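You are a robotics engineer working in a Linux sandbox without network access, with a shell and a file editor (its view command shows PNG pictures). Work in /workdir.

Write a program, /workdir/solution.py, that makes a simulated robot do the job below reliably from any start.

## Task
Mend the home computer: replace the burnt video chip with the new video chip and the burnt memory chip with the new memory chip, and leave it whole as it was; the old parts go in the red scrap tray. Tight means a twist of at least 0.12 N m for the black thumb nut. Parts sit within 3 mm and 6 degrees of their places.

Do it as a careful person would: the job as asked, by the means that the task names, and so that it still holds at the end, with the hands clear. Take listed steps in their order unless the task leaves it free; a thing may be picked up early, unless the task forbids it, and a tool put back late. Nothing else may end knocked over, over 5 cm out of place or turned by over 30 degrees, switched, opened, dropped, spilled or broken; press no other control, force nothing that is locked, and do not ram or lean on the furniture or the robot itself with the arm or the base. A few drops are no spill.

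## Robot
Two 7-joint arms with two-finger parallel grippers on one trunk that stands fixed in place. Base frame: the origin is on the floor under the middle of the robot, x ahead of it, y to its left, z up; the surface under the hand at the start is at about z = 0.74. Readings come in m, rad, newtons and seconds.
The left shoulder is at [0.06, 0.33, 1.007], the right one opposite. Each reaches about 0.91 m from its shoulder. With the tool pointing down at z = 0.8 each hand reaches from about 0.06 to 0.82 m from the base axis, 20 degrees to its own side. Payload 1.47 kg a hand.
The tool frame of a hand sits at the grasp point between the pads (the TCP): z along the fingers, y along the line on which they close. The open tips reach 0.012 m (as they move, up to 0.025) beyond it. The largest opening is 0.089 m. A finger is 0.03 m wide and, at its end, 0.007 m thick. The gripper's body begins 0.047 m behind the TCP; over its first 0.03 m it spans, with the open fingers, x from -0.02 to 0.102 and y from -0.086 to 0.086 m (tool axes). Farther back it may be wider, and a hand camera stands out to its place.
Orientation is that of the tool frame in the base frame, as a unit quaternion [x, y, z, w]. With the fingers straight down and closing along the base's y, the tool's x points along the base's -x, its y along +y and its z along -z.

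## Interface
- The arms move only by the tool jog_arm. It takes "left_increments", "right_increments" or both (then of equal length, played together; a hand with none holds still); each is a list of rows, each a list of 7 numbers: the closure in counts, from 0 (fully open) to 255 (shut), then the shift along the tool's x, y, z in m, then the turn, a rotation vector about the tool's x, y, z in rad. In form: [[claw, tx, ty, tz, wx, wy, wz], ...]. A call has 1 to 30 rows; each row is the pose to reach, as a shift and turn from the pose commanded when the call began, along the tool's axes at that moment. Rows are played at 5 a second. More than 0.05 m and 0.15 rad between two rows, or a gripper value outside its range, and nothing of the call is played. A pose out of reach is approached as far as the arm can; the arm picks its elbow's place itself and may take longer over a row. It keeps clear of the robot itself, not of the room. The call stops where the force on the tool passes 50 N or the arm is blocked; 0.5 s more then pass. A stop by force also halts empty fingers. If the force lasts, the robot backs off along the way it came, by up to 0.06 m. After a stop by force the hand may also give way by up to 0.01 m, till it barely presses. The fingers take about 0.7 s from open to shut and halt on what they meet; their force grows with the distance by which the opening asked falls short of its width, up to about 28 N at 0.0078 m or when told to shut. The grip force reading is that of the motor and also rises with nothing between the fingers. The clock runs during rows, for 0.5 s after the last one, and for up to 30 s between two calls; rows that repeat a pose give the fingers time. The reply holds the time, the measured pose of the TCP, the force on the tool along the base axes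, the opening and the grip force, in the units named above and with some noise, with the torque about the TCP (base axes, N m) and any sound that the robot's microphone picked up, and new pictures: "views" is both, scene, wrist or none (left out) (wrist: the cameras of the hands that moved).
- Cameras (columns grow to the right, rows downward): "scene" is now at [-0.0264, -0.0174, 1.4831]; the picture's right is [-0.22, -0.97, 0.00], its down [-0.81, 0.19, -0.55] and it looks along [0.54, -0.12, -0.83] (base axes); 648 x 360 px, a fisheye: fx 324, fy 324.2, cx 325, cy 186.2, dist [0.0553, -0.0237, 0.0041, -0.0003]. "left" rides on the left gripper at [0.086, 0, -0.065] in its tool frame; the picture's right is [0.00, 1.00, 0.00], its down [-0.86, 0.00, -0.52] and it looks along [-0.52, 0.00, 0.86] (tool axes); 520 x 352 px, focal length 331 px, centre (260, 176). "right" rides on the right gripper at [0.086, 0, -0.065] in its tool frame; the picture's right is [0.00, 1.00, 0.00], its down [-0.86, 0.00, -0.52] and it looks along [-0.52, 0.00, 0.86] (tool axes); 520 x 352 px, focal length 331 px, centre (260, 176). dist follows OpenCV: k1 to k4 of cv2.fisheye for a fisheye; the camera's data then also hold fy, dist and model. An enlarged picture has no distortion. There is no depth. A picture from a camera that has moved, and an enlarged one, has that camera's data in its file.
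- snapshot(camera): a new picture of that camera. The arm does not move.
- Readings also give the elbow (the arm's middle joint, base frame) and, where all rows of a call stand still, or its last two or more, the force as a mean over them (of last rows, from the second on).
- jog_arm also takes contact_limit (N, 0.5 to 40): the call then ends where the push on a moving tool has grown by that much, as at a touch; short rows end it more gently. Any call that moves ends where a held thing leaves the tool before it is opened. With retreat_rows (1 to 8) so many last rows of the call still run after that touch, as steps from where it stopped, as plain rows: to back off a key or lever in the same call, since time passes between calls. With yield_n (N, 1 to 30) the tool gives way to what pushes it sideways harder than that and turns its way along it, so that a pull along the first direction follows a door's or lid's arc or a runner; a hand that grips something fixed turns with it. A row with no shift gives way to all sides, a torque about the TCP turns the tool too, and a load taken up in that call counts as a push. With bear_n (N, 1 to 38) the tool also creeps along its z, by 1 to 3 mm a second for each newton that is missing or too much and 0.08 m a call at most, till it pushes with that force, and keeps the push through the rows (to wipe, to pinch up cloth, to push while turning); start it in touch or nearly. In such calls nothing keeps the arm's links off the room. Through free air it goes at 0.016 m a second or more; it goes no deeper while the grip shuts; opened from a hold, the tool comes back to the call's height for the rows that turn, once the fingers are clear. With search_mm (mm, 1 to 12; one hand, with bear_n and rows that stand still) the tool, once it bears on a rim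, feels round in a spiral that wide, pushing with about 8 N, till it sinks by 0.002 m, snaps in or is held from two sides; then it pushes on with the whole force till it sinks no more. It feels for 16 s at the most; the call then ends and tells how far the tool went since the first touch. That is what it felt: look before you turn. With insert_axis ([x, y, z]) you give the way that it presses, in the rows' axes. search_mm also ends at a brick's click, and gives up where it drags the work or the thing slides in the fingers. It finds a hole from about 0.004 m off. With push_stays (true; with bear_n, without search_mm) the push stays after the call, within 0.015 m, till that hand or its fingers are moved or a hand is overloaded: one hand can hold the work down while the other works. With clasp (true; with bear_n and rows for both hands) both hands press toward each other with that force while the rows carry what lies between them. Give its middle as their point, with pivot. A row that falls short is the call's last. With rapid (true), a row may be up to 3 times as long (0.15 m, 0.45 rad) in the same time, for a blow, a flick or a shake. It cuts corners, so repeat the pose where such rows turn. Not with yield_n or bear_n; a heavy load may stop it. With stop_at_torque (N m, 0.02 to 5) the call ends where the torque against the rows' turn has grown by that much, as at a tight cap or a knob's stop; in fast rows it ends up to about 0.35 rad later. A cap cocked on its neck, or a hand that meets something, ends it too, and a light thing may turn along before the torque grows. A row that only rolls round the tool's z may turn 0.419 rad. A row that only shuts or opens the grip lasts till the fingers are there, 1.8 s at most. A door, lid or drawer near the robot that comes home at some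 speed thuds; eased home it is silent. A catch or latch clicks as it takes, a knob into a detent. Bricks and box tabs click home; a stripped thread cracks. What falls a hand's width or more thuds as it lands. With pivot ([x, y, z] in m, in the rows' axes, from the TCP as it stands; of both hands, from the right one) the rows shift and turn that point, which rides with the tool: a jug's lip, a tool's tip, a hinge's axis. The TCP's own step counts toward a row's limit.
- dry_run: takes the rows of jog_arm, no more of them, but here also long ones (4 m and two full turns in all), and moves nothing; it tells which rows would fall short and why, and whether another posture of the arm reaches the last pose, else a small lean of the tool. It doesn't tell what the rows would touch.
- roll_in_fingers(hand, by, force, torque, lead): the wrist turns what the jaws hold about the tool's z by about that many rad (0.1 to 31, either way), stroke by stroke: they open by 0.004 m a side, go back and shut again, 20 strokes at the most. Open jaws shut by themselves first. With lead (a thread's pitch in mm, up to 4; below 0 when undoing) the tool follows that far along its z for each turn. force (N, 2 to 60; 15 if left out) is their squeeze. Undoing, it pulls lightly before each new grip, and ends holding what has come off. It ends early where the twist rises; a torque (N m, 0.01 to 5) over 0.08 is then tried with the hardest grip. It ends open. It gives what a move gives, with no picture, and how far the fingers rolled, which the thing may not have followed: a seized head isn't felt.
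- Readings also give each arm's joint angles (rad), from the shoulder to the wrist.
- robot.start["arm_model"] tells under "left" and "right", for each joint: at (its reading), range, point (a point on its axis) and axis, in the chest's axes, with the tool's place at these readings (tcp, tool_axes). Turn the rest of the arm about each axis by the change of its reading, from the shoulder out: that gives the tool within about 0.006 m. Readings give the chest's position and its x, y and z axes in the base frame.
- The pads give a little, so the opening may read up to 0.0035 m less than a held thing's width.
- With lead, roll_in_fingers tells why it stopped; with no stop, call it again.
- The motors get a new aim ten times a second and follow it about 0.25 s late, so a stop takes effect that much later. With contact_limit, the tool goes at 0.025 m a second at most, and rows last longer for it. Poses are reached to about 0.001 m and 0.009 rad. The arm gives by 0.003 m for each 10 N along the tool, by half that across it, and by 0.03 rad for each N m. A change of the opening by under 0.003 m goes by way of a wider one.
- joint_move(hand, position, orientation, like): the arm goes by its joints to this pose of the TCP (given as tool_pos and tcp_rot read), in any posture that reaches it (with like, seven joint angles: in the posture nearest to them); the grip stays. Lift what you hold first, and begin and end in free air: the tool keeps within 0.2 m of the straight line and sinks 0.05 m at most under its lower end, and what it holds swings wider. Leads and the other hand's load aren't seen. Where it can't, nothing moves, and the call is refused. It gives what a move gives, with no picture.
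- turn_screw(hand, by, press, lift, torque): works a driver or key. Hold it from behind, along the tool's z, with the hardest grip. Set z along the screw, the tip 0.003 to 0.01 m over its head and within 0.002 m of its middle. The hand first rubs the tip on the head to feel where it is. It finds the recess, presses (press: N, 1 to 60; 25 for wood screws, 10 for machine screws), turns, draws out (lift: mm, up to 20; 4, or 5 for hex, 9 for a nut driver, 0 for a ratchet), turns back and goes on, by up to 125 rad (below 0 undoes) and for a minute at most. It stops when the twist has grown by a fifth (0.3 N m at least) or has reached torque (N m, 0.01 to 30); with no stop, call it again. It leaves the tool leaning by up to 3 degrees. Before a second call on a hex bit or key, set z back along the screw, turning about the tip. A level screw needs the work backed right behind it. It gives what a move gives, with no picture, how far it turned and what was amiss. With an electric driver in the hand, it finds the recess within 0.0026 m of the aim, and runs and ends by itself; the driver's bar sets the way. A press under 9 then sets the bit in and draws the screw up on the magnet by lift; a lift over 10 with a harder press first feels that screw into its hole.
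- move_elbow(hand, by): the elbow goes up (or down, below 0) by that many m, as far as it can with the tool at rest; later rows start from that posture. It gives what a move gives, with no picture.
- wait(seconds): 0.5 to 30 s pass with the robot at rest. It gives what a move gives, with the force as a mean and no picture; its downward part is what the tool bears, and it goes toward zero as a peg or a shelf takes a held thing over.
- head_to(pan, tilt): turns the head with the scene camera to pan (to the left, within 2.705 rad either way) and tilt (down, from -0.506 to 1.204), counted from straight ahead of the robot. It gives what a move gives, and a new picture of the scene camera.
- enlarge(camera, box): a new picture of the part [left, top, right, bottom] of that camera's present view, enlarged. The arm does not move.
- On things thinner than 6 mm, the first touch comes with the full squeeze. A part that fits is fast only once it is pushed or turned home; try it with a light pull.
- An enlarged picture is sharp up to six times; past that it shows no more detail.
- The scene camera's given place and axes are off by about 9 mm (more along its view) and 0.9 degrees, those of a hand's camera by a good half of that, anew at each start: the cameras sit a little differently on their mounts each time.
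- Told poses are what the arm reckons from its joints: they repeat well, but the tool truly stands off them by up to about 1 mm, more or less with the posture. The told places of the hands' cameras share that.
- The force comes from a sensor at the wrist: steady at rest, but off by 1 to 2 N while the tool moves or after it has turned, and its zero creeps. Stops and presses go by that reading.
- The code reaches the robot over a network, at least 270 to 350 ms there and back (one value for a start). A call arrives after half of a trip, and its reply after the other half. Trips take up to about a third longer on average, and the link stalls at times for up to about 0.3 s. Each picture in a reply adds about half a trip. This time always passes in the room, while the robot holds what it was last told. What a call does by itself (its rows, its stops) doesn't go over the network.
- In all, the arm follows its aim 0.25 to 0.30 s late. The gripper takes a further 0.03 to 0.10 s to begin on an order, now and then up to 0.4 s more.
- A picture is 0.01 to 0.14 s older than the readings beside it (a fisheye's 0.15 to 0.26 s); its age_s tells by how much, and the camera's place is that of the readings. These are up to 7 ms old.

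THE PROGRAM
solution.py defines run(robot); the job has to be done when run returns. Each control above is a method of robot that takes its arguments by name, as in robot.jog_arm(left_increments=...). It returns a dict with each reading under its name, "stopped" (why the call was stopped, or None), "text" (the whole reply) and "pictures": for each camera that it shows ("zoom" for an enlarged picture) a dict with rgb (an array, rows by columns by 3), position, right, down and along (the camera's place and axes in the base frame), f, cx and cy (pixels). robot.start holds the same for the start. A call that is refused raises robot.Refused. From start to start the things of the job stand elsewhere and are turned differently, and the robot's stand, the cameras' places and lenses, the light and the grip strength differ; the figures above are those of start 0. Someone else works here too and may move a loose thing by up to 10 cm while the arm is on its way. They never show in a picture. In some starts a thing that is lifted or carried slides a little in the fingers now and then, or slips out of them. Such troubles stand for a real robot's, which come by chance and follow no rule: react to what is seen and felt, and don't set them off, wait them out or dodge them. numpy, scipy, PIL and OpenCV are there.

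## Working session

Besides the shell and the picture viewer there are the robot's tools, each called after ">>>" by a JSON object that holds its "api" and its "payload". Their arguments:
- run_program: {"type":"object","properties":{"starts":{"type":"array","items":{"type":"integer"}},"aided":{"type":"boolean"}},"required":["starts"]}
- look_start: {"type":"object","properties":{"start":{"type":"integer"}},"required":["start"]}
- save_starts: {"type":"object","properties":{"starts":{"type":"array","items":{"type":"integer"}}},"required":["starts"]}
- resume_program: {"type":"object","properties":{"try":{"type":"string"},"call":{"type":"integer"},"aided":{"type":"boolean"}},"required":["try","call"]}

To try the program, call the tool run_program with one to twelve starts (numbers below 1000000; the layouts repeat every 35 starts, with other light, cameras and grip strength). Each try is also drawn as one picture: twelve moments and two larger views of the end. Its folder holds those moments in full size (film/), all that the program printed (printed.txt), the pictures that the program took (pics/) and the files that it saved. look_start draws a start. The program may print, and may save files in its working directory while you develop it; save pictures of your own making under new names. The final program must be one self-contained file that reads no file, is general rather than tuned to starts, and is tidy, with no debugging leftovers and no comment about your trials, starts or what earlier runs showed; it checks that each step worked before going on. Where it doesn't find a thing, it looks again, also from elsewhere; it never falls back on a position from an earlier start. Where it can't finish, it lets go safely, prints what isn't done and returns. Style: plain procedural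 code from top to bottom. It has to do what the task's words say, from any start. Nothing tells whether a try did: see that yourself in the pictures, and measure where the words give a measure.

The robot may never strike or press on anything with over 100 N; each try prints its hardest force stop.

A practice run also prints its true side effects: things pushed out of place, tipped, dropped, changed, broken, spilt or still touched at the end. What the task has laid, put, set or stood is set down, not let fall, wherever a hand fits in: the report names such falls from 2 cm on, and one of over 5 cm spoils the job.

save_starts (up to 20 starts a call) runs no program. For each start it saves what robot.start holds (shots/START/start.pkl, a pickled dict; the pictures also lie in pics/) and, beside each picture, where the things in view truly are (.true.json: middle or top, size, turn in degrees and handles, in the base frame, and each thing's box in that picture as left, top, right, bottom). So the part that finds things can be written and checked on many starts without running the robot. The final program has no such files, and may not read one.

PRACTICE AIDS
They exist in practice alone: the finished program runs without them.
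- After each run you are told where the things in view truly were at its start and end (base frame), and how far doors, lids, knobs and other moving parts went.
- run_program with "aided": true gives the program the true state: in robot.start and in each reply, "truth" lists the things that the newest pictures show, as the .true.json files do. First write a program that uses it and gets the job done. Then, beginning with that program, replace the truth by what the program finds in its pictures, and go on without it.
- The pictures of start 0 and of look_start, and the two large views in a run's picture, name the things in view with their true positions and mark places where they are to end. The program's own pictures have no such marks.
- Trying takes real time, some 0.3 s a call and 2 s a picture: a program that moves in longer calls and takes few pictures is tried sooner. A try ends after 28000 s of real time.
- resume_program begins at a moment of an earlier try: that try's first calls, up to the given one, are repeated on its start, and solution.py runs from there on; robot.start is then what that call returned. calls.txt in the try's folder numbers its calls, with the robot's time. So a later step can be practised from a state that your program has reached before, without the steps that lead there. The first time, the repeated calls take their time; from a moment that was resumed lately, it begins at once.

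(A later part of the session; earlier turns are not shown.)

```bash
cd /workdir && cat src/d_finding.py
```

```text
# ---------------------------------------------------------------- finding things

ALL_ROUND = np.arange(-180, 180, 15) * DEG


def look(robot, hand, name=None, pose=None, margin=0.0):
    """A picture from a hand at rest; with a name, enlarged round that thing at pose."""
    check = note(robot.wait(seconds=0.5))
    if HELD:
        check_hold(robot, check, tool_of(hand))
    if name is None:
        return view_from(robot.snapshot(camera=hand)["pictures"][hand], hand)
    whole = FIRST_VIEW[hand]
    pose = whole["tool"] @ between(tool_of(hand), pose)
    pixels = project(whole, placed(pose, THINGS[name]["bounds"]))
    size = np.array(whole["clear"].shape[::-1])
    share = min(((np.ptp(pixels, axis=0) + 2 * margin * pixels_per_metre(whole, pose)) / size).max(), 1)
    corner = np.clip((pixels.min(axis=0) + pixels.max(axis=0) - share * size) / 2, 0, (1 - share) * size)
    window = [int(value) for value in (*corner, *(corner + share * size))]
    return view_from(robot.enlarge(camera=hand, box=window)["pictures"]["zoom"], hand)


def survey(robot):
    """With the arms out of the way, the head's view of the bench, then of its two halves."""
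    for hand in SIDE:
        rest(robot, hand)
    note(robot.head_to(pan=0.0, tilt=0.9))
    note(robot.wait(seconds=0.5))
    return [view_from(robot.enlarge(camera="scene", box=window)["pictures"]["zoom"], "scene")
            for window in ([165, 26, 485, 346], [150, 90, 350, 290], [300, 90, 500, 290])]


def stances(name, pose):
    """The pose, then the other ways in which the thing may lie at that place."""
    shapes = THINGS[name]["shapes"]
    corners, poses = corners_of(shapes), [pose]
    for tilt in THINGS[name]["tilts"]:
        other = frame(middle_of(shapes, pose), np.array(tilt) * DEG) @ frame(-middle_of(shapes, frame()))
        if abs(other[2, :3] - pose[2, :3]).max() > 0.1:
            sag = placed(pose, corners)[:, 2].min() - placed(other, corners)[:, 2].min()
            poses.append(moved(other, UP * sag))
    return poses


def aimed_at(view):
    """The place on the bench that the view is centred on."""
    eye = eye_of(view)
    ray = eye[:3, :3] @ np.append((np.array(view["clear"].shape[::-1]) / 2 - view["centre"]) / view["f"], 1)
    return frame(eye[:3, 3] + ray * (BENCH_Z - eye[2, 3]) / ray[2])


def explained(view, name, pose):
    """Whether what the view shows at pose is known to be a different part."""
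    others = [middle_of(thing["shapes"], thing["pose"]) for other, thing in THINGS.items()
              if other not in (name, "shield") and "seat" in thing and thing["sure"]]
    others += [placed(THINGS["computer"]["pose"], np.array([x, y, 18]) * MM) for x, y, _, _ in OTHER_CHIPS]
    gaps = project(view, np.array(others)) - project(view, middle_of(THINGS[name]["shapes"], pose))
    return np.linalg.norm(gaps, axis=1).min() < 0.011 * pixels_per_metre(view, pose)


def candidates(views, name, tumbled):
    """Poses round the computer at which the views show something like the thing, best first."""
    shapes, found, poses = THINGS[name]["shapes"], [], []
    for view in views:
        middle = aimed_at(view)
        reach = min(0.6 * view["clear"].shape[1] / pixels_per_metre(view, middle), 0.42)
        for stance in stances(name, middle) if tumbled else [middle]:
            found += [(score, pose) for score, pose in spot(view, shapes, stance, reach, np.pi, 6)
                      if score > 0.4 and not explained(view, name, pose)]
    for _, pose in sorted(found, key=first, reverse=True):
        if (apart(pose, THINGS["computer"]["pose"]) < WORK_RADIUS and in_work_space(pose[:3, 3])
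                and all(apart(pose, other) > 0.025 for other in poses)):
            poses.append(pose)
    return poses


def map_plain_bench(view):
    """Map the wide even patches round the computer: there is nothing lying on those."""
    ground, valid = from_above(view, MAP_MIDDLE, MAP_REACH, MAP_CELL)
    ground = cv2.GaussianBlur(ground, (0, 0), 1.0)
    step = np.sqrt((np.array(np.gradient(ground, axis=(0, 1))) ** 2).sum(axis=(0, 3)))
    even = ((step < 0.025) & valid).astype(np.uint8)
    _, patches, stats, _ = cv2.connectedComponentsWithStats(cv2.erode(even, np.ones((5, 5))), connectivity=4)
    columns, rows = cells(placed(THINGS["computer"]["pose"], lattice(box(-170, 170, -140, 100, 0, 0), 0.01))).T
    near = [patch for patch in set(patches[rows, columns]) - {0} if stats[patch, 4] * MAP_CELL ** 2 > 0.03]
    PLAIN["bench"] = np.isin(patches, near).astype(np.uint8)


def hover(robot, hand, name, pose, yaw, back=0.0):
    """Bring the hand's camera over a thing, as near as the things round it allow."""
    place = pose[:3, 3] + UP * (THINGS[name]["top"] + 0.055)
    place[0] = min(place[0], THINGS["computer"]["pose"][0, 3] + WORK_DEPTH - 0.05) - back
    goal = in_reach(hand, pointing(place, yaw))
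    opening = None if HELD else FULL_OPENING
    room = clearance(height_map(12 * MM), goal, hand_points(opening or 0.0))
    travel(robot, hand, moved(goal, UP * max(0.02 - room, 0)), opening)


def best_stance(views, name, pose):
    """The pose, or a way of lying round the same middle that fits the views better."""
    shapes = THINGS[name]["shapes"]
    score = np.mean([quality(view, shapes, pose) for view in views])
    middle = frame(middle_of(shapes, pose), UP * yaw_of(pose))
    for tilt, turn in itertools.product(THINGS[name]["tilts"], ALL_ROUND[::2]):
        if score < BEYOND_DOUBT:
            trial = middle @ frame(turn=UP * turn) @ frame(turn=np.array(tilt) * DEG)
            trial = refine(views, shapes, trial @ frame(-middle_of(shapes, frame())), FREE)
            rival = np.mean([quality(view, shapes, trial) for view in views])
            score, pose = max((score, pose), (rival, trial), key=first)
    return score, pose


def examine(robot, name, guess, sure=False, turn=0.0):
    """Measure a thing near guess with a hand's camera; None if it isn't there.

    One view will do for a thing that is still where it surely was; else two are combined.
    """
    hand, shapes, enough = hand_for(guess), THINGS[name]["shapes"], THINGS[name]["enough"]
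    views, poses = [], []
    for back in (0.0, 0.03):
        hover(robot, hand, name, guess, usual_yaw(hand) + SIDE[hand] * turn, back)
        view = look(robot, hand, name, guess, 0.03)
        if views:
            pose = sight(view, shapes, [guess], 0.02, 15 * DEG)
        else:
            pose = sight(view, shapes, stances(name, guess), 0.03, np.pi)
        score = quality(view, shapes, pose)
        if sure and not views:
            still = refine([view], shapes, guess, FLAT)
            if quality(view, shapes, still) > max(enough, score - 0.05):
                return still
        if score < enough - 0.2:
            return None
        views.append(view)
        poses.append(pose)
        guess, turn = pose, turn + 60 * DEG
    score, pose = best_stance(views, name, combine(views, shapes, poses, guess, FREE))
    alike = [sum(likeness(view, kind, pose) for view in views) for kind in (shapes, *THINGS[name]["rivals"])]
    if score < enough or np.argmax(alike) > 0:
        return None
    pose = levelled(pose, 6 * DEG if THINGS[name]["tilts"] else np.pi)
    gap = clearance(height_map(0, name), pose, corners_of(shapes))
    if abs(gap) < 3 * MM and tilt_of(pose) < DEG and not THINGS[name].get("seated"):
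        pose = refine(views, shapes, moved(pose, -UP * gap), FLAT)
    return pose


def guesses(robot, name):
    """Places at which to look for a missing thing, from ever wider searches."""
    thing, computer = THINGS[name], THINGS["computer"]["pose"]
    stations = [thing["pose"]] if thing["pose"] is not None else []
    if not HELD:
        stations += [None] + [computer @ frame((x, y, 0)) for x, y in (
            (-0.17, 0.14), (-0.17, -0.12), (0, 0), (0, 0.18), (0.17, 0.14), (0.17, -0.12))]
    tried = []
    for station in stations:
        if station is None:
            views = survey(robot)[1:]
        else:
            hand = hand_for(station)
            height = 0.08 if HELD else 0.17
            travel(robot, hand, pointing(at_height(station, BENCH_Z + height)[:3, 3], usual_yaw(hand)),
                   None if HELD else FULL_OPENING)
            views = [look(robot, hand)]
        fresh = [pose for pose in candidates(views, name, True)
                 if sum(apart(pose, old) < 0.02 for old in tried) < 2][:2]
        tried += fresh
        yield from fresh


def locate(robot, name):
    """Measure where a thing is now, searching for it if it isn't where it was."""
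    thing, pose = THINGS[name], None
    if thing["pose"] is not None:
        pose = examine(robot, name, thing["pose"], thing["sure"])
    if pose is None:
        for count, guess in enumerate(guesses(robot, name)):
            pose = examine(robot, name, guess, turn=(count % 2) * 60 * DEG)
            if pose is not None:
                break
        else:
            raise Setback(f"the {name} is nowhere to be seen")
    thing.update(pose=pose, sure=True)
    return pose


def feel_height(robot, hand, computer):
    """Touch the shield's top to learn at what height this hand truly is."""
    spot = placed(computer, np.array([-48 * SIDE[hand], 0, SHIELD_TOP + 30]) * MM)
    travel(robot, hand, pointing(spot + UP * tip_reach(0), usual_yaw(hand)), 0.0)
    for _ in range(3):
        touched = feel_down(robot, hand, 0.04, 4)
        tips = placed(tool_of(hand), np.vstack(finger_blocks(0)))[:, 2].min()
        error = BENCH_Z + SHIELD_TOP * MM - tips
        if touched and abs(error) < 8 * MM:
            BIAS[hand][2] += error
            AIM[hand] = moved(AIM[hand], UP * error)
            return
    raise Setback(f"the {hand} hand did not feel the shield")


def calibrate(robot, hand):
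    """Find how the hand's camera sits on its mount from views of the shut computer.

    Gives the computer's pose as this hand reckons it.
    """
    shapes, computer = shut_computer_shapes(), THINGS["computer"]["pose"]
    views, poses = [], []
    for x, y, height, turn in ((0, 0, 130, 0), (-35, -35, 100, -30), (30, 35, 100, 0), (-20, 30, 120, 75),
                               (-20, -10, 110, 150), (-30, 10, 140, 120), (0, -20, 140, 40), (-10, 20, 150, -15)):
        place = computer[:3, 3] + np.array([x, y * SIDE[hand], height]) * MM
        travel(robot, hand, pointing(place, usual_yaw(hand) + SIDE[hand] * turn * DEG), FULL_OPENING)
        view = look(robot, hand)
        by_slots = sight(view, shifted(shield_shapes(), 0, 0, 12), [computer], 0.05, 15 * DEG)
        pose = sight(view, shapes, [by_slots, computer], 0.05, 15 * DEG)
        if support(view, shapes, pose) < 0.75:
            continue
        if not views:
            computer = THINGS["computer"]["pose"] = at_height(levelled(pose), BENCH_Z)
            before = BIAS[hand].copy()
            feel_height(robot, hand, computer)
            view["told"] = moved(view["told"], BIAS[hand] - before)
        views.append(view)
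        poses.append(pose)
        if len(views) >= 5:
            agreed = combine(views, shapes, poses, computer, FLAT, hand)
            if sum(support(view, shapes, agreed) > 0.7 for view in views) >= 5:
                return agreed
            LENS[hand] = np.zeros(7)
    raise Setback(f"the {hand} hand does not see the computer well")


def place_computer(pose):
    """Enter the computer at this pose, with its parts in their seats."""
    THINGS["computer"].update(pose=pose, sure=True)
    for name, thing in THINGS.items():
        if "seat" in thing and not name.startswith("new"):
            thing.update(pose=seat_of(name), sure=True, seated=True)


def get_bearings(robot):
    """Find the computer, bring all cameras into agreement on it, and spot the loose things."""
    views, shapes = survey(robot), shut_computer_shapes()
    score, seen = spot(views[0], shapes, aimed_at(views[0]), 0.4, np.pi, 1)[0]
    if score < 0.3:
        raise Setback("the computer is nowhere to be seen")
    place_computer(seen)
    main = hand_for(seen)
    other = next(hand for hand in SIDE if hand != main)
    reckoned = calibrate(robot, other)
    place_computer(reckoned)
    place_computer(calibrate(robot, main))
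    computer = THINGS["computer"]["pose"]
    BIAS[other] += (computer - reckoned)[:3, 3]
    AIM[other] = moved(AIM[other], (computer - reckoned)[:3, 3])
    BIAS["scene"] += (computer - seen)[:3, 3]
    for view in views:
        view["told"] = moved(view["told"], (computer - seen)[:3, 3])
    map_plain_bench(views[0])
    for name, thing in THINGS.items():
        if thing["pose"] is None:
            thing["pose"] = next(iter(candidates(views[1:], name, False)), None)
```

```bash
cd /workdir && cat src/e_handling.py
```

```text
# ---------------------------------------------------------------- taking and setting down

LEANS = np.arange(-30, 61, 6) * DEG  # away from the camera, whose housing is in the way
PLAY = 10 * MM  # by how much the fingers stand wider than a part before and after they hold it


def proper_grips(name):
    """The tool poses, in the part's frame, with which the part goes into its seat."""
    thing = THINGS[name]
    place = thing["hold"].mean(axis=0) * [1, 1, 0] + UP * (thing["tips"] + tip_reach(np.ptp(thing["hold"][:, 1])))
    return [pointing(place, yaw) for yaw in np.arange(0, 360, 45 if name in STUDS else 180) * DEG]


def plumb_strain(hand, pose):
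    """The strain of a pose from which the tool may hardly lean, even when a little higher."""
    reached = in_reach(hand, moved(pose, UP * 0.015))
    return strain(hand, reached) + 10 * angle_between(reached, pose) if angle_between(reached, pose) < 4.2 * DEG else np.inf


def plan_proper_grip(name):
    """(hand, tool pose, width) to take the part as it goes into its seat; None if it can't be."""
    thing, heights = THINGS[name], height_map(2 * MM, name)
    width = np.ptp(thing["hold"][:, 1])
    points = hand_points(width + PLAY)
    plans = []
    for hand, grip in itertools.product(SIDE, proper_grips(name)):
        tool = thing["pose"] @ grip
        at_seat = seat_of(name) @ grip
        if name in STUDS:
            at_seat = pointing(at_seat[:3, 3], usual_yaw(hand))
        cost = plumb_strain(hand, tool) + plumb_strain(hand, at_seat) + 0.1 * angle_between(tool, at_seat)
        if cost < np.inf and tilt_of(thing["pose"]) < DEG and clearance(heights, tool, points) > MM:
            plans.append((cost, hand, in_reach(hand, tool), width))
    return min(plans, key=first)[1:] if plans else None


def righting(grip):
    """The tool's roll and lean at which a part held with this grip is as upright as it can be."""
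    x, y, z = grip[:3, 2]
    return np.clip(-np.arcsin(np.clip(y, -1, 1)), -0.5, 0.5), np.clip(np.arctan2(x, -z), LEANS[0], LEANS[-1])


def grip_directions(name):
    """Ways to close on a part, as (cost, axis of the part, tool pose with the TCP at its middle).

    A way costs more where it is askew to the part, or leaves it tumbled or standing on end.
    """
    thing = THINGS[name]
    middle = placed(thing["pose"], thing["hold"].mean(axis=0))
    for axis, sign, twist in itertools.product(range(3), (1, -1), np.array([0, -10, 10, -30, 30]) * DEG):
        across = sign * thing["pose"][:3, axis]
        slope = np.arcsin(np.clip(across[2], -1, 1))
        if abs(slope) > 45 * DEG:
            continue
        for roll, lean in itertools.product(np.array([0, -8, 8, -16, 16, -28, 28]) * DEG, LEANS):
            tool = leaned(middle, np.arctan2(across[1], across[0]) + np.pi / 2 + twist, roll - slope, lean)
            grip = between(tool, thing["pose"])
            stance = leaned(middle, 0, *righting(grip)) @ grip
            tumbled = (4 * tilt_of(stance) + 2 * abs(stance[2, 0])) * ("burnt" not in name)
            yield 2 * abs(twist) + 2 * abs(roll) + 0.1 * (axis != 1) + tumbled, axis, tool


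def plan_any_grip(name, failed):
    """(hand, tool pose, width) of the easiest grip that holds the part, to move it elsewhere."""
    thing = THINGS[name]
    with_part, without_part = height_map(2 * MM), height_map(2 * MM, name)
    sizes, solid = np.ptp(thing["hold"], axis=0), lattice(thing["hold"], MM)
    height = np.ptp(placed(thing["pose"], solid)[:, 2])
    hands = [(hand_points(size + PLAY), hand_points(size)) for size in sizes]
    pads = [lattice(box(-15, 15, 0, 0, -20, 0), 2 * MM) + UP * tip_reach(size) for size in sizes]
    faces = [[placed(thing["pose"], solid[solid[:, axis] == end]) for end in set(thing["hold"][:, axis])]
             for axis in range(3)]
    plans = []
    for cost, axis, tool in grip_directions(name):
        lows = pads[axis] @ tool[2, :3]
        tool = tool @ frame(-pads[axis][lows < lows.min() + sizes.min()].mean(axis=0))
        cost += sum(np.exp(-3 * angle_between(between(thing["pose"], tool), old)) for old in failed)
        for hand in SIDE:
            effort, sideways = cost + strain(hand, tool), np.cross(UP, tool[:3, 1])
            plans += [(effort + 25 * abs(aside), hand, axis, moved(tool, sideways * aside))
                      for aside in np.array([0, -6, 6, -12, 12, -18, 18]) * MM if effort < np.inf]
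    best = (np.inf, None)
    for cost, hand, axis, tool in sorted(plans, key=first):
        if cost > best[0]:
            break
        rise = UP - tool[2, 1] * tool[:3, 1]
        tool = moved(tool, -rise * height / 2)
        for _ in range(3):
            room = min(clearance(with_part, tool, hands[axis][0]), clearance(without_part, tool, hands[axis][1]))
            tool = moved(tool, rise / rise[2] * max(MM - room, 0))
        touching = [placed(np.linalg.inv(tool), face) for face in faces[axis]]
        area = min(((abs(face[:, 0]) < FINGER_HALF_WIDTH) & (face[:, 2] < tip_reach(sizes[axis]))).sum()
                   for face in touching) * MM ** 2
        firmness = area / np.delete(sizes, axis).min() ** 2
        if room > 0 and firmness > 0.35 and spare_reach(hand, tool) > 0:
            best = min(best, (cost + 3 * max(0.8 - firmness, 0), (hand, tool, sizes[axis])), key=first)
    if best[1] is None:
        raise Setback(f"no grip reaches the {name}")
    return best[1]


def locate_with_neighbours(robot, name):
    """Measure where a loose part is, and the tray and the pad if they may be in the way."""
    locate(robot, name)
    for other in ("scrap tray", "chip pad"):
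        near = THINGS[other]
        if not near["sure"] and near["pose"] is not None and apart(near["pose"], THINGS[name]["pose"]) < 0.12:
            pose = examine(robot, other, near["pose"])
            near.update(pose=near["pose"] if pose is None else pose, sure=True)
            locate(robot, name)


def take(robot, name, failed):
    """Close the fingers on a part and lift it a little; failed holds the grips tried in vain."""
    thing = THINGS[name]
    if failed or not thing["seated"]:
        locate_with_neighbours(robot, name)
        thing["seated"] &= bool(apart(thing["pose"], seat_of(name)) < 3 * MM)
    if thing["seated"]:
        thing["pose"] = seat_of(name)
    proper = plan_proper_grip(name) if thing["seated"] or len(failed) % 3 < 2 else None
    hand, tool, width = proper or plan_any_grip(name, failed)
    if proper and name in STUDS:
        thing["pose"] = frame(thing["pose"][:3, 3], UP * yaw_and_lean(tool)[0])
    failed.append(between(thing["pose"], tool))
    travel(robot, hand, moved(tool, UP * 0.02), width + PLAY)
    if not glide(robot, hand, tool, contact_limit=5):
        settle(robot, hand, tool)
    elif tool_of(hand)[2, 3] < tool[2, 3] + 2 * MM:
        glide(robot, hand, moved(tool_of(hand), UP * 0.5 * MM))
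    else:
        raise Setback(f"the fingers met something on their way to the {name}")
    grip = between(tool_of(hand), thing["pose"])
    set_opening(robot, hand, 0.0)
    if abs(READING[hand + "_opening"] - width) > (min(4 * MM, 0.6 * width) if proper else 0.6 * width):
        set_opening(robot, hand, width + PLAY)
        raise Setback(f"the fingers missed the {name}")
    HELD.update(hand=hand, name=name, grip=grip, width=width, proper=bool(proper))
    if thing["seated"] and name in STUDS:
        unscrew(robot, hand)
    if glide(robot, hand, in_reach(hand, at_height(AIM[hand], tool[2, 3] + 0.016)), contact_limit=20):
        release(robot)
        thing["seated"] = True
        raise Setback(f"the {name} does not come free")
    thing["seated"] = False
    failed.clear()


def release(robot):
    """Open the fingers and draw them up off the part."""
    hand, name = HELD["hand"], HELD["name"]
    THINGS[name].update(pose=levelled(tool_of(hand) @ HELD["grip"], 50 * DEG), sure=HELD["proper"])
    HELD.clear()
    set_opening(robot, hand, min(READING[hand + "_opening"] + PLAY + 2 * MM, FULL_OPENING))
    glide(robot, hand, in_reach(hand, moved(AIM[hand], UP * 0.03)))


def resting_tool(tool, place):
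    """The tool pose, turned like tool, at which the held part rests with its middle over place."""
    shapes, part = THINGS[HELD["name"]]["shapes"], tool @ HELD["grip"]
    return moved(tool, place - (*middle_of(shapes, part)[:2], placed(part, corners_of(shapes))[:, 2].min()))


def set_down(robot, tool):
    """Lower the held part to about this tool pose, till it is felt to rest, and let go."""
    hand, name = HELD["hand"], HELD["name"]
    travel(robot, hand, moved(tool, UP * 0.055))
    if spare_reach(hand, moved(tool, UP * 0.055)) < 0:
        glide(robot, hand, in_reach(hand, moved(tool, UP * 0.02)))
    for _ in range(3):
        touched = glide(robot, hand, moved(tool, -UP * 0.012), contact_limit=3.5)
        if touched and tool_of(hand)[2, 3] < tool[2, 3] + (3 if HELD["proper"] else 6) * MM:
            break
    if not touched or tool_of(hand)[2, 3] > tool[2, 3] + 0.012:
        raise Setback(f"the {name} did not come to rest where it should")
    release(robot)
    pose, corners = THINGS[name]["pose"], corners_of(THINGS[name]["shapes"])
    THINGS[name]["pose"] = moved(pose, -UP * clearance(height_map(0, name), pose, corners))


def free_places(name):
    """Bare places on the bench with room for the part and the fingers, nearest its seat first."""
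    bare = PLAIN["bench"] & (height_map(0) < BENCH_Z + MM)
    room = cv2.distanceTransform(bare, cv2.DIST_L2, 5) * MAP_CELL
    places = lattice(box(-300, 300, -400, 400, 0, 0), 0.015) + at_height(seat_of(name), BENCH_Z)[:3, 3]
    columns, rows = cells(places).T
    places = places[room[rows, columns] > max(THINGS[name]["radius"] + 0.012, 0.045)]
    return sorted(places, key=lambda place: apart(frame(place), seat_of(name)))


def plan_free_place():
    """The tool pose that stands the held part where it is easy to take to its seat."""
    hand, name = HELD["hand"], HELD["name"]
    seat, heights = seat_of(name), height_map(6 * MM)
    fitters = [side for side in SIDE if plumb_strain(side, pointing(seat[:3, 3] + UP * 0.03, 0)) < np.inf]
    points = hand_points(READING[hand + "_opening"] + PLAY)
    best = (np.inf, None)
    for place in free_places(name):
        distance = 5 * apart(frame(place), seat)
        if distance < best[0] and any(0.05 < spare_reach(side, pointing(place, 0)) < 0.38 for side in fitters):
            for yaw in ALL_ROUND[::2]:
                tool = resting_tool(leaned(place, yaw, *righting(HELD["grip"])), place)
                tool = moved(tool, UP * max(BENCH_Z - placed(tool, points)[:, 2].min(), 0))
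                askew = abs(wrapped(yaw_of(tool @ HELD["grip"]) - yaw_of(seat))) * (name not in STUDS)
                cost = distance + strain(hand, tool) - (np.pi - tilt_of(tool)) + 0.3 * askew
                if cost < best[0] and clearance(heights, tool, points) > -MM:
                    best = (cost, tool)
    if best[1] is None:
        raise Setback(f"there is no free place for the {name}")
    return best[1]


def put_aside(robot):
    """Stand the held part on a free place; a place at which that fails isn't tried again."""
    tool = plan_free_place()
    cell = cells((tool @ HELD["grip"])[None, :3, 3])[0]
    try:
        set_down(robot, tool)
    except Setback:
        cv2.circle(PLAIN["bench"], cell.tolist(), 10, 0, -1)
        raise


def plan_tray_place():
    """The tool pose that lays the held chip in the tray, tipped as little as reach allows."""
    hand, bounds = HELD["hand"], THINGS[HELD["name"]]["bounds"]
    heights = height_map(6 * MM)
    tray = THINGS["scrap tray"]["pose"]
    points = np.vstack([hand_points(READING[hand + "_opening"] + PLAY + 2 * MM),
                        placed(HELD["grip"], lattice(bounds, 8 * MM))])
    yaw = yaw_and_lean(AIM[hand])[0]
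    plans = []
    for place in lattice(box(-36, 36, -18, 18, TRAY_FLOOR, TRAY_FLOOR), 0.0125):
        for turn, tip in itertools.product(ALL_ROUND, np.arange(-42, 43, 7) * DEG):
            chip = frame(turn=UP * turn) @ frame(turn=(0, tip, 0))
            tool = resting_tool(chip @ np.linalg.inv(HELD["grip"]), placed(tray, place))
            if spare_reach(hand, moved(tool, UP * 0.01)) > 0:
                plans.append((strain(hand, tool) + 0.1 * abs(wrapped(yaw_of(tool) - yaw))
                              + 2 * np.hypot(abs(place[0]) - 0.024, place[1]), tool))
    for cost, tool in sorted(plans, key=first):
        if cost < np.inf and clearance(heights, tool, points) > -MM:
            return tool
    raise Setback("there is no place within reach in the scrap tray")


def in_tray(name):
    place = between(THINGS["scrap tray"]["pose"], THINGS[name]["pose"])[:3, 3]
    return (abs(place) < THINGS["scrap tray"]["bounds"].max(axis=0) - 6 * MM).all()


# ---------------------------------------------------------------- fitting parts

THREAD_PITCH, THREAD_LENGTH = 0.8 * MM, 4.8 * MM
TIGHT = 0.18


def inspect_grip(robot):
    """Measure how the part sits in the fingers; tells whether it can be fitted like that."""
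    hand, name = HELD["hand"], HELD["name"]
    shapes, doubt = THINGS[name]["shapes"], SLID_DOWN if name in STUDS else GRIPPED
    view = look(robot, hand, name, tool_of(hand) @ HELD["grip"], 0.012)
    poses = [refine([view], shapes, moved(view["tool"] @ HELD["grip"], -UP * slide * MM), doubt)
             for slide in (0, -2, 2, 4, 6, 8)]
    scores = [quality(view, shapes, pose) - 0.01 * count for count, pose in enumerate(poses)]
    if max(scores) < THINGS[name]["enough"]:
        return False
    HELD["grip"] = between(view["tool"], poses[np.argmax(scores)])
    return HELD["grip"][2, 2] < -np.cos(5 * DEG)


def insert(robot):
    """Bring the held part into its seat, or a nut onto its stud; tells whether it went in."""
    hand, name = HELD["hand"], HELD["name"]
    seat, entry = seat_of(name), THINGS[name]["entry"]
    home = THREAD_LENGTH if name in STUDS else 0.0
    if name in STUDS:
        seat = moved(seat, turn=UP * (usual_yaw(hand) - yaw_of(seat @ np.linalg.inv(HELD["grip"]))))

    def over_seat(shift):
        tool = in_reach(hand, moved(seat, shift) @ np.linalg.inv(HELD["grip"]))
        return moved(tool, (moved(seat, shift) - tool @ HELD["grip"])[:3, 3])

    travel(robot, hand, over_seat(UP * (entry + 0.012)))
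    ring = [(0, 0, 0)] + [1.3 * MM * np.array([np.cos(a), np.sin(a), 0])
                          for a in np.array([90, 270, 30, 210, 150, 330]) * DEG]
    for count, shift in enumerate(ring):
        if count in (0, 3) and not inspect_grip(robot):
            return False
        above = over_seat(shift + UP * (entry + 3 * MM))
        glide(robot, hand, above)
        settle(robot, hand, above)
        SOUNDS.clear()
        for force in (4, 6):
            glide(robot, hand, moved(above, -UP * (entry + 7 * MM - home)), contact_limit=force)
            height = (tool_of(hand) @ HELD["grip"] - seat)[2, 3]
            if height < home + 1.5 * MM or any("snap" in sound for sound in SOUNDS):
                return True
        glide(robot, hand, above)
    return False


def roll(robot, hand, wrist, lead=0.0, regrip=False, **options):
    """Roll the tool till its last joint is at wrist, following a thread of that lead.

    With regrip the fingers let go for the roll and shut again after it.
    """
    angle = wrist_of(hand) - wrist
    opening = READING[hand + "_opening"] + PLAY if regrip else 0.0
    rows = [(opening, UP * lead * turn / (2 * np.pi), UP * turn)
            for turn in np.linspace(0, angle, int(abs(angle) / 0.415) + 2)]
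    return jog(robot, hand, rows + [(0.0, *rows[-1][1:])] if regrip else rows[1:], **options)


def unscrew(robot, hand):
    """Turn the held nut stroke by stroke till a light pull lifts it."""
    turned = 0.0
    for stroke in range(14):
        if stroke:
            roll(robot, hand, -WRIST_RANGE, regrip=True)
        turned += WRIST_RANGE - wrist_of(hand)
        roll(robot, hand, WRIST_RANGE, THREAD_PITCH * (stroke < 8))
        if turned / (2 * np.pi) * THREAD_PITCH > THREAD_LENGTH:
            on_stud = AIM[hand]
            glide(robot, hand, moved(on_stud, UP * 5 * MM), contact_limit=5)
            if tool_of(hand)[2, 3] > on_stud[2, 3] + 3 * MM:
                return
            glide(robot, hand, on_stud)


def screw_on(robot):
    """Turn the held nut down its stud till it is tight, and let go."""
    hand, name = HELD["hand"], HELD["name"]
    grip = proper_grips(name)[0]
    centred = in_reach(hand, pointing((seat_of(name) @ grip)[:3, 3] + UP * THREAD_LENGTH, usual_yaw(hand)))
    set_opening(robot, hand, READING[hand + "_opening"] + PLAY)
    settle(robot, hand, centred)
    set_opening(robot, hand, 0.0)
    HELD["grip"] = np.linalg.inv(grip)
    glide(robot, hand, moved(centred, -UP * MM))
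    tight = 0
    for stroke in range(14):
        if stroke:
            roll(robot, hand, WRIST_RANGE, regrip=True)
        start = wrist_of(hand)
        reply = roll(robot, hand, -WRIST_RANGE, THREAD_PITCH * (stroke < 7), stop_at_torque=TIGHT)
        tight = bool(reply["stopped"]) * (1 + tight * (start - wrist_of(hand) < 0.6))
        if tight == 2:
            break
    release(robot)
    if tight < 2:
        raise Setback(f"the {name} does not get tight")


# ---------------------------------------------------------------- the job

def take_off(robot, name, failed):
    """Take a part off the computer and stand it on the bench."""
    take(robot, name, failed)
    put_aside(robot)


def scrap(robot, name, failed):
    """Pull a burnt chip and lay it in the scrap tray."""
    if not THINGS["scrap tray"]["sure"]:
        locate(robot, "scrap tray")
    take(robot, name, failed)
    tray = THINGS["scrap tray"]
    try:
        locate(robot, "scrap tray")
    except Setback:
        tray["sure"] = False
        raise
    set_down(robot, plan_tray_place())
    THINGS[name]["sure"] = False
    locate(robot, name)
    if not in_tray(name):
        raise Setback(f"the {name} is not in the tray")


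def fit(robot, name, failed):
    """Take a part, by way of a free place if it lies awkwardly, and make it fast in its seat."""
    thing = THINGS[name]
    take(robot, name, failed)
    for _ in range(3):
        if not HELD["proper"]:
            put_aside(robot)
            take(robot, name, failed)
    if not (HELD["proper"] and insert(robot)):
        raise Setback(f"the {name} needs a better grip")
    if name in STUDS:
        screw_on(robot)
    else:
        release(robot)
    thing.update(pose=seat_of(name), sure=True, seated=True)
    error = between(seat_of(name), locate(robot, name))
    if np.linalg.norm(error[:3, 3]) > 2 * MM or angle_between(error, frame()) > 4 * DEG and name not in STUDS:
        thing["seated"] = name in STUDS and apart(error, frame()) < 3 * MM
        raise Setback(f"the {name} does not sit right")


def let_go(robot):
    """Get rid of a held part safely: on a free place, or else on whatever is under it."""
    try:
        if HELD:
            put_aside(robot)
    except Setback as setback:
        print("Setback:", setback)
        if HELD:
            feel_down(robot, HELD["hand"], 0.12, 4)
            release(robot)


def attempt(robot, step, *arguments):
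    """Do a step, again after each setback; tells whether it got done."""
    for _ in range(8):
        try:
            let_go(robot)
            step(robot, *arguments)
            return True
        except (Setback, robot.Refused) as setback:
            print("Setback:", setback)
    return False


def wake_up(robot):
    for table in (READING, SOUNDS, HELD):
        table.clear()
    note(robot.start)
    list_things()
    for camera in (*SIDE, "scene"):
        BIAS[camera], LENS[camera] = np.zeros(3), np.zeros(7)
    for hand in SIDE:
        joint = robot.start["arm_model"][hand]["point"][0]
        SHOULDER[hand] = READING["chest position"] + np.array(joint) @ READING["chest axes"]
        AIM[hand], OPENING[hand] = tool_of(hand), FULL_OPENING
        FIRST_VIEW[hand] = view_from(robot.start["pictures"][hand], hand)


def run(robot):
    wake_up(robot)
    steps = [(take_off, name) for name in (*STUDS, "shield")]
    for kind, cover in (("video", "heat sink"), ("memory", "clock board")):
        steps += [(take_off, cover), (scrap, f"burnt {kind} chip"), (fit, f"new {kind} chip"), (fit, cover)]
    steps += [(fit, name) for name in ("shield", *STUDS)]
    for step, name in list(steps) if attempt(robot, get_bearings) else ():
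        if attempt(robot, step, name, []):
            steps.remove((step, name))
        elif THINGS[name]["seated"] or (step is fit and name not in STUDS):
            break
    for hand in SIDE:
        attempt(robot, rest, hand)
    for step, name in steps:
        print("Not done:", step.__name__.replace("_", " "), "the", name)
    if not steps:
        print("Both chips are replaced and the computer is shut again.")
```

```bash
cd /workdir && cat dev_tail.py dv.py ed.py lg.sh mv.sh tmp/q2.py; ls; ls runs 2>/dev/null | tail -30; df -h . | tail -1
```

```text
# ================= development only =================
import pickle, builtins, time, traceback, functools
np.set_printoptions(precision=1, suppress=True, linewidth=200)
DEV = {"n": 0, "depth": 0, "truth": {}, "t0": time.time()}
def LOG(*a):
    with open('log.txt', 'a') as f: builtins.print(f"{READING.get('t',0):6.1f}" + ' ' * (1+DEV['depth']), *a, file=f, sep=' ')
def print(*a):
    key = str(a[:2] if a[0] == 'Setback:' else a[0])
    if key not in DEV: builtins.print(round(READING.get('t',0)), *a)
    DEV[key] = 1; LOG('PRINT', *a)
def SH(x):
    if isinstance(x, np.ndarray) and x.shape == (4, 4):
        t = tilt_of(x) / DEG
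        return '(%.1f %.1f %.1f y%.1f t%.1f)' % (*(x[:3, 3] * 1000), yaw_of(x) / DEG, t if t<110 else t-180)
    if isinstance(x, (float, np.floating)): return '%.4f' % x
    if isinstance(x, dict): return 'view%s' % x.get('n') if 'told' in x else '{..}'
    if isinstance(x, (list, tuple)): return '[' + ' '.join(SH(y) for y in x[:4]) + ']' if len(x) and not isinstance(x[0], tuple) else '[..]'
    if isinstance(x, (str, int, bool, np.bool_)) or x is None: return str(x)
    return ''
def TRUE(name):
    key = {'shield': 'tin shield', 'computer': 'tin shield'}.get(name, 'thumb nut' if 'nut' in name else name)
    return ' '.join('T[%s y%s t%s z%s]' % (np.round(np.array(t['centre']) * 1000).astype(int), t.get('yaw'), t.get('tilt'), t.get('foot_top_z')) for t in READING.get('truth') or [] if key in t['name'] and 'centre' in t and 'goal' not in t['name'])
def spy(fn, after=None, before=False):
    f = globals()[fn]
    @functools.wraps(f)
    def g(*a, **k):
        args = ' '.join(SH(x) for x in a).strip()
        if before: LOG('>', fn, args); DEV['depth'] += 1
        t = time.process_time()
        try: r = f(*a, **k)
        finally: DEV['depth'] -= before
        t = time.process_time() - t
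        LOG(fn, args, '->', SH(r), after(r, *a, **k) if after else '', 'cpu%.1f' % t if t > 1.5 and not before else '')
        return r
    globals()[fn] = g
_view_from = view_from
def view_from(picture, camera):
    v = _view_from(picture, camera); v['n'] = DEV['n']; DEV['n'] += 1
    pickle.dump(dict(pic=picture, view={k: x for k, x in v.items() if k != 'rgb'}, lens={k: x.copy() for k, x in LENS.items()}, truth=DEV.get('last'), t=READING.get('t'), held=dict(HELD), bias={k: x.copy() for k, x in BIAS.items()},
                     things={k: (t['pose'], t['sure'], t.get('seated')) for k, t in THINGS.items()}), open('v%03d.pkl' % v['n'], 'wb'))
    return v
class Proxy:
    def __init__(s, robot): s.r = robot; s.start = robot.start; s.Refused = robot.Refused; s.calls = 0
    def __getattr__(s, name):
        def call(**k):
            r = getattr(s.r, name)(**k); s.calls += 1; DEV['calls'] = s.calls
            if r.get('pictures') and r.get('truth') is not None: DEV['last'] = READING['truth'] = r['truth']
            skip = ('left_', 'right_', 'chest', 'head p', 't:', 'left joints', 'right joints')
            extra = ' | '.join(l for l in r['text'].split('\n') if not l.startswith(skip)).replace('the force on the tool changed by as much as was asked', 'TOUCH').replace("; the commanded pose now lies on the row's line, as far along as the tool got", '')
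            if name == 'joint_move': LOG('joint_move', k['hand'], READING[k['hand'] + '_joint angles'], r[k['hand'] + '_joint angles'])
            if name == 'jog_arm':
                h = 'left' if 'left_increments' in k else 'right'
                with open('moves.txt', 'a') as f: builtins.print(s.calls, r['t'], h[0], len(k[h + '_increments']), k[h + '_increments'][-1][0], {a: b for a, b in k.items() if 'incr' not in a} or '', SH(frame(r[h + '_tool_pos'] + BIAS[h], Rotation.from_quat(r[h + '_tcp_rot']).as_rotvec())), 'F', r[h + '_force'], 'Mz', r[h + '_moment'][2], 'op', r[h + '_opening'], r[h + '_gripper_force'], 'j', ' '.join('%.1f'%x for x in r[h + '_joint angles']), extra[:200], file=f)
            if any(w in extra for w in ('reach', 'left the', 'blocked', 'thud', 'crack', 'passed')) and name not in ('enlarge','snapshot'): LOG('!!', s.calls, extra[:250])
            return r
        return call
spy('sight', lambda r, v, s, *a, **k: 'sup %.2f like %.2f' % (support(v, s, r), likeness(v, s, r)))
spy('combine', lambda r, vs, s, *a, **k: ' '.join('%.2f/%.2f' % (support(v, s, r), likeness(v, s, r)) for v in vs))
spy('examine', lambda r, robot, name, *a, **k: TRUE(name))
spy('calibrate', lambda r, robot, h: '%s bias %s %s' % (LENS[h] * 1000, BIAS[h] * 1000, TRUE('computer')), True)
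spy('get_bearings', lambda r, robot: ' '.join(n + SH(THINGS[n]['pose']) for n in THINGS if not THINGS[n]['sure']) + str({k: b * 1000 for k, b in BIAS.items()}), True)
spy('inspect_grip', lambda r, robot: SH(HELD['grip']) + SH(tool_of(HELD['hand']) @ HELD['grip']) + TRUE(HELD['name']))
for _f in ('candidates', 'plan_proper_grip', 'plan_any_grip', 'plan_tray_place', 'plan_free_place', 'insert', 'unscrew', 'screw_on'): spy(_f)
spy('set_down')
spy('take', lambda r, *a: SH(HELD['grip']) + ' op %s' % READING[HELD['hand'] + '_opening'])
def _saved(fn):
    f = globals()[fn]
    @functools.wraps(f)
    def g(robot, name, *a):
        LOG('>>>', fn, name, 'call', DEV.get('calls'), 'real', round(time.time() - DEV['t0']))
        pickle.dump({k: globals()[k] for k in ('THINGS', 'SHOULDER', 'AIM', 'OPENING', 'BIAS', 'HELD', 'PLAIN', 'LENS')}, open('s%04d.pkl' % DEV['calls'], 'wb'))
        return f(robot, name, *a)
    globals()[fn] = g
for _f in ('take_off', 'scrap', 'fit'): _saved(_f)
_run = run
def run(robot):
    try: _run(Proxy(robot))
    except Exception: print(traceback.format_exc()[-900:])
    LOG('END real', round(time.time() - DEV['t0']), 'pictures', DEV['n'])
import pickle,glob,sys,os,time
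for f in sorted(glob.glob('src/*.py')): exec(compile(open(f).read(),f,'exec'))
np.set_printoptions(precision=2,suppress=True,linewidth=170)
list_things()
def load(run,n):
    d=pickle.load(open(f'runs/{run}/v{n:03}.pkl','rb')); v=dict(d['view']); v['d']=d
    v['rgb']=cv2.GaussianBlur(d['pic']['rgb'].astype(np.float32),(0,0),0.7)
    LENS.update(d['lens']); BIAS.update(d['bias']); HELD.clear(); HELD.update(d['held'])
    for k,(p,s,se) in d['things'].items():
        if k in THINGS: THINGS[k].update(pose=p,sure=s,seated=se)
    return v
def draw(v,items=(),k=1):
    im=cv2.resize((255*(v['d']['pic']['rgb'][:,:,::-1]/255.)**0.75).astype('u1'),None,fx=k,fy=k,interpolation=cv2.INTER_CUBIC)
    for shapes,pose in items:
        if isinstance(shapes,str): shapes=THINGS[shapes]['shapes']
        m=trace(v,shapes,pose,1e-3)
        for p in project(v,placed(pose,m['points'])): cv2.circle(im,tuple(int(x) for x in np.round((p+.5)*k-.5)),1 if k>1 else 0,(0,0,255),-1)
    return im
def P(x,y,z,yaw=-90): return frame(np.array((x,y,z))*MM,(0,0,yaw*DEG))
def sh(T): return np.append(T[:3,3]*1000,[yaw_of(T)/DEG,tilt_of(T)/DEG])
def grid(ims,cols,f='tmp/a.png',size=None):
    size=size or ims[0].shape[1::-1]
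    ims=[cv2.resize(i,size,interpolation=cv2.INTER_AREA) for i in ims]; ims+=[0*ims[0]]*(-len(ims)%cols)
    cv2.imwrite(f,np.vstack([np.hstack(ims[i:i+cols]) for i in range(0,len(ims),cols)]))
def state(run,call=None):
    fs=sorted(glob.glob(f'runs/{run}/s*.pkl')); f=fs[-1] if call is None else f'runs/{run}/s{call:04}.pkl'
    d=pickle.load(open(f,'rb')); list_things()
    for k,t in d.pop('THINGS').items(): THINGS[k].update({a:t[a] for a in ('pose','sure','seated') if a in t})
    for k,x in d.items(): globals()[k].clear(); globals()[k].update(x)
import glob,re
def rep(old,new,count=1):
    hits=[f for f in sorted(glob.glob('src/*.py'))+['dev_tail.py'] if old in open(f).read()]
    assert len(hits)==1,(hits,old)
    s=open(hits[0]).read(); assert count==0 or s.count(old)==count,(s.count(old),old)
    open(hits[0],'w').write(s.replace(old,new))
def fn(name,new):
    """replace a whole top-level function"""
    for f in sorted(glob.glob('src/*.py')):
        s=open(f).read(); m=re.search(r'^def %s\(.*?(?=^\S|\Z)'%name,s,re.S|re.M) if False else re.search(r'^def %s\([^\n]*\n(?:[ \t][^\n]*\n|\n)*'%name,s,re.M)
        if m:
            open(f,'w').write(s[:m.start()]+(new.strip('\n')+'\n\n\n' if new.strip() else '')+s[m.end():]); return
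    raise KeyError(name)
#!/bin/bash
# lg.sh run t0 t1 [grep -v pattern]
awk -v a=$2 -v b=$3 '$1>=a && $1<=b' runs/$1/log.txt | grep -v "${4:-zzzz}" | sed -E 's/(sight view[0-9]+|combine \[[^]]*\]).* -> /\1 -> /; s/ t0\.0\)/)/g; s/  +/ /g' | cut -c1-${W:-230}
#!/bin/bash
awk -v a=$2 -v b=$3 '$2>=a && $2<=b' runs/$1/moves.txt | sed -E "s/\{'contact_limit': /{c/; s/stopped in row [0-9]+ \((left|right) hand\)://; s/  +/ /g" | cut -c1-${W:-170}
exec(open('dv.py').read())
ims=[]
for a in sys.argv[1:]:
    run,ns=a.split(':')
    for n in ns.split(','):
        v=load(run,int(n)); ims.append(draw(v,[]))
grid(ims,min(3,len(ims)),size=(520,352))
alltruth.py
bench.py
build.sh
dev_tail.py
dv.py
ed.py
lg.sh
lib0.py
mont.py
mv.sh
pics
rect.py
runs
shots
solution.py
src
start0
t1.py
t2.py
t3.py
t4.py
t5.py
tab.py
tmp
x_dry.py
x_tumble.py
012_start17
012_start24
012_start6
013_start0
013_start11
013_start14
013_start15
013_start19
013_start2
013_start20
013_start21
013_start23
013_start33
013_start5
013_start9
014_start25
014_start4
015_start25
016_start0
016_start10
016_start11
016_start14
016_start19
016_start2
016_start20
016_start23
016_start3
016_start33
016_start5
016_start9
/dev/vda        252G  4.6G   77G   6% /
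```

```bash
cd /workdir && for r in 016_start0 016_start19 016_start10; do echo == $r; grep -E "tray|burnt" runs/$r/log.txt | grep -v "sight\|combine" | sed -E 's/ t0\.0\)/)/g; s/  +/ /g' | cut -c1-260 | head -24; done
```

```text
== 016_start0
 106.4 candidates [view3 view4] scrap tray False -> [(817.8 -98.7 740.0 y175.0) (879.8 -105.7 740.0 y-7.5) (771.8 -74.7 740.0 y-37.5) (775.8 -132.7 740.0 y-135.0)] cpu6.2
 106.4 get_bearings -> None scrap tray(817.8 -98.7 740.0 y175.0) chip pad(851.5 56.7 740.0 y-112.5) new video chip(529.8 -7.7 740.0 y-165.0) new memory chip(862.1 106.0 740.0 y-115.0){'left': array([ 0. , 0. , -0.6]), 'right': array([ 0.1, 0.1, -0.6]), 'scene'
 462.3 >>> scrap burnt video chip call 166 real 751
 482.2 examine scrap tray (817.8 -98.7 740.0 y175.0) False -> (814.5 -98.2 740.0 y173.7) T[[814 -99 751] y-6.0 t0 z[0.74, 0.762]] 
 482.2 plan_proper_grip burnt video chip -> [left (701.6 22.4 783.2 y-90.1 t-0.0) 0.0160] 
 501.7 take burnt video chip [..] -> None (-0.5 -0.9 30.6 y0.2 t-0.2) op 0.0141 
 508.3 examine scrap tray (814.5 -98.2 740.0 y173.7) True -> (814.1 -97.1 740.0 y173.7) T[[814 -99 751] y-6.0 t0 z[0.74, 0.762]] 
 508.3 plan_tray_place -> (778.7 -90.8 783.7 y-44.7 t-35.0) 
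 539.0 examine burnt video chip (792.0 -102.5 744.0 y-45.4) False -> (795.3 -107.1 744.0 y-45.1) T[[ 795 -107 749] y-45.0 t0 z[0.744, 0.753]] 
 663.1 >>> scrap burnt memory chip call 285 real 963
 663.1 plan_proper_grip burnt memory chip -> [left (630.6 24.5 783.2 y-90.1 t-0.0) 0.0160] 
 675.9 take burnt memory chip [..] -> None (-0.6 0.7 29.5 y0.1 t-0.6) op 0.0141 
 683.1 examine scrap tray (814.1 -97.1 740.0 y173.7) True -> (814.6 -97.3 740.0 y173.5) T[[814 -99 751] y-6.0 t0 z[0.74, 0.762]] 
 683.1 PRINT Setback: there is no place within reach in the scrap tray
 696.7 >>> scrap burnt memory chip call 305 real 1006
 702.3 examine burnt memory chip (465.7 -65.0 740.0 y-90.3) True -> (467.4 -64.8 740.0 y-89.4) T[[467 -65 745] y-89.0 t0 z[0.74, 0.749]] 
 702.3 plan_proper_grip burnt memory chip -> [left (467.4 -64.8 770.2 y-89.4 t-0.0) 0.0160] 
 715.3 take burnt memory chip [..] -> None (0.5 -0.5 29.5 y-0.2 t-0.1) op 0.0152 
 723.2 examine scrap tray (814.6 -97.3 740.0 y173.5) True -> (814.3 -97.6 740.0 y173.6) T[[814 -99 751] y-6.0 t0 z[0.74, 0.762]] 
 723.2 PRINT Setback: there is no place within reach in the scrap tray
 736.7 >>> scrap burnt memory chip call 330 real 1049
 742.2 examine burnt memory chip (465.4 -64.6 740.0 y-89.8) True -> (465.1 -64.5 740.0 y-89.9) T[[465 -65 745] y-90.0 t0 z[0.74, 0.749]] 
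 742.2 plan_proper_grip burnt memory chip -> [left (465.1 -64.5 770.2 y-89.9 t-0.0) 0.0160] 
 755.4 take burnt memory chip [..] -> None (0.2 0.7 29.7 y-0.1 t-0.2) op 0.0141 
== 016_start19
 97.1 candidates [view3 view4] scrap tray False -> [(782.1 -180.6 740.0 y-90.0) (783.1 -123.6 740.0 y-90.0) (795.1 -237.6 740.0 y-67.5) (743.1 -219.6 740.0 y-147.5)] cpu6.2
 97.1 get_bearings -> None scrap tray(782.1 -180.6 740.0 y-90.0) chip pad(790.1 -42.6 740.0 y-90.0) new video chip(849.1 -5.6 740.0 y95.0) new memory chip(686.8 44.2 740.0 y2.5){'left': array([ 0.1, 1. , -0.2]), 'right': array([ 0. , 0. , -0.5]), 'scene': arra
 436.2 >>> scrap burnt video chip call 166 real 700
 448.2 examine scrap tray (782.1 -180.6 740.0 y-90.0) False -> (790.0 -183.0 740.0 y-89.7) T[[ 790 -185 751] y-90.0 t0 z[0.74, 0.762]] 
 448.2 plan_proper_grip burnt video chip -> [right (650.9 -76.6 783.2 y90.1 t-0.0) 0.0160] 
 461.0 take burnt video chip [..] -> None (0.5 0.4 29.4 y179.9 t-0.3) op 0.014 
 467.0 examine scrap tray (790.0 -183.0 740.0 y-89.7) True -> (789.7 -183.8 740.0 y-89.9) T[[ 790 -185 751] y-90.0 t0 z[0.74, 0.762]] 
 467.0 plan_tray_place -> (781.0 -162.0 776.2 y44.9 t-6.8) 
 491.3 examine burnt video chip (783.2 -159.5 744.0 y-134.9) False -> (783.1 -159.0 744.0 y-135.1) T[[ 783 -160 749] y-135.0 t0 z[0.744, 0.753]] 
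 672.3 >>> scrap burnt memory chip call 317 real 938
 672.3 plan_proper_grip burnt memory chip -> [left (579.9 -74.7 783.2 y-89.9 t-0.0) 0.0160] 
 684.5 take burnt memory chip [..] -> None (0.2 0.1 29.9 y0.0 t-0.2) op 0.014 
 696.4 examine scrap tray (789.7 -183.8 740.0 y-89.9) True -> (790.3 -183.5 740.0 y-90.1) T[[ 790 -185 751] y-90.0 t0 z[0.74, 0.762]] 
 696.4 PRINT Setback: there is no place within reach in the scrap tray
 709.3 >>> scrap burnt memory chip call 340 real 979
 714.4 examine burnt memory chip (415.5 -164.3 740.0 y-89.6) True -> (416.2 -164.0 740.0 y-89.8) T[[ 416 -165 745] y-90.0 t0 z[0.74, 0.749]] 
 714.4 plan_proper_grip burnt memory chip -> [left (416.2 -164.0 770.2 y-89.8 t-0.0) 0.0160] 
 726.3 take burnt memory chip [..] -> None (0.2 -1.0 30.2 y0.2 t-0.2) op 0.014 
 739.6 examine scrap tray (790.3 -183.5 740.0 y-90.1) True -> (790.4 -183.5 740.0 y-90.1) T[[ 790 -185 751] y-90.0 t0 z[0.74, 0.762]] 
 739.6 PRINT Setback: there is no place within reach in the scrap tray
 752.4 >>> scrap burnt memory chip call 368 real 1021
 757.4 examine burnt memory chip (414.3 -163.6 740.0 y-90.3) True -> (413.6 -163.7 740.0 y-90.2) T[[ 413 -165 745] y-90.0 t0 z[0.74, 0.749]] 
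 757.4 plan_proper_grip burnt memory chip -> [left (413.6 -163.7 770.2 y-90.2 t-0.0) 0.0160] 
 769.4 take burnt memory chip [..] -> None (0.0 -0.6 30.2 y0.2 t-0.4) op 0.014 
== 016_start10
 94.7 candidates [view3 view4] scrap tray False -> [(826.7 -49.6 740.0 y-180.0) (850.1 -69.2 740.0 y-80.0) (827.1 -21.2 740.0 y175.0) (772.7 -49.6 740.0 y177.5)] cpu6.3
 94.7 get_bearings -> None scrap tray(826.7 -49.6 740.0 y-180.0) chip pad(782.7 67.4 740.0 y-87.5) new video chip(831.7 26.4 740.0 y-177.5) new memory chip(778.0 145.4 740.0 y-15.0){'left': array([-0.3, -0.7, -0.7]), 'right': array([0. , 0. , 0.1]), 'scene': a
 439.9 >>> scrap burnt video chip call 167 real 701
 458.2 examine scrap tray (826.7 -49.6 740.0 y-180.0) False -> (814.7 -52.6 740.0 y1.4) T[[815 -53 751] y-179.0 t0 z[0.74, 0.762]] 
 458.2 plan_proper_grip burnt video chip -> [right (650.8 22.2 783.2 y90.2 t-0.0) 0.0160] 
 471.6 take burnt video chip [..] -> None (0.2 0.4 29.7 y179.8 t-0.3) op 0.014 
 485.3 examine scrap tray (814.7 -52.6 740.0 y1.4) True -> (814.9 -52.2 740.0 y-178.8) T[[815 -53 751] y-179.0 t0 z[0.74, 0.762]] 
 485.3 plan_tray_place -> (785.5 -61.6 778.8 y29.8 t-13.9) 
 508.3 examine burnt video chip (791.8 -57.9 744.0 y-150.0) False -> (792.6 -57.7 744.0 y-150.8) T[[793 -58 749] y-151.0 t0 z[0.744, 0.753]] 
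 696.7 >>> scrap burnt memory chip call 330 real 963
 696.7 plan_proper_grip burnt memory chip -> [left (579.8 24.0 783.2 y-89.8 t-0.0) 0.0160] 
 706.2 take burnt memory chip [..] -> None (-0.3 -0.0 30.0 y-0.0 t-0.2) op 0.014 
 713.2 examine scrap tray (814.9 -52.2 740.0 y-178.8) True -> (814.2 -52.9 740.0 y-178.7) T[[815 -53 751] y-179.0 t0 z[0.74, 0.762]] 
 713.2 plan_tray_place -> (785.7 -31.2 778.3 y-75.0 t-41.8) 
 744.8 examine burnt memory chip (790.3 -50.8 744.0 y-75.0) False -> (790.5 -48.8 751.9 y-69.9 t28.5) T[[790 -47 756] y-70.0 t27 z[0.744, 0.769]] cpu4.4
```

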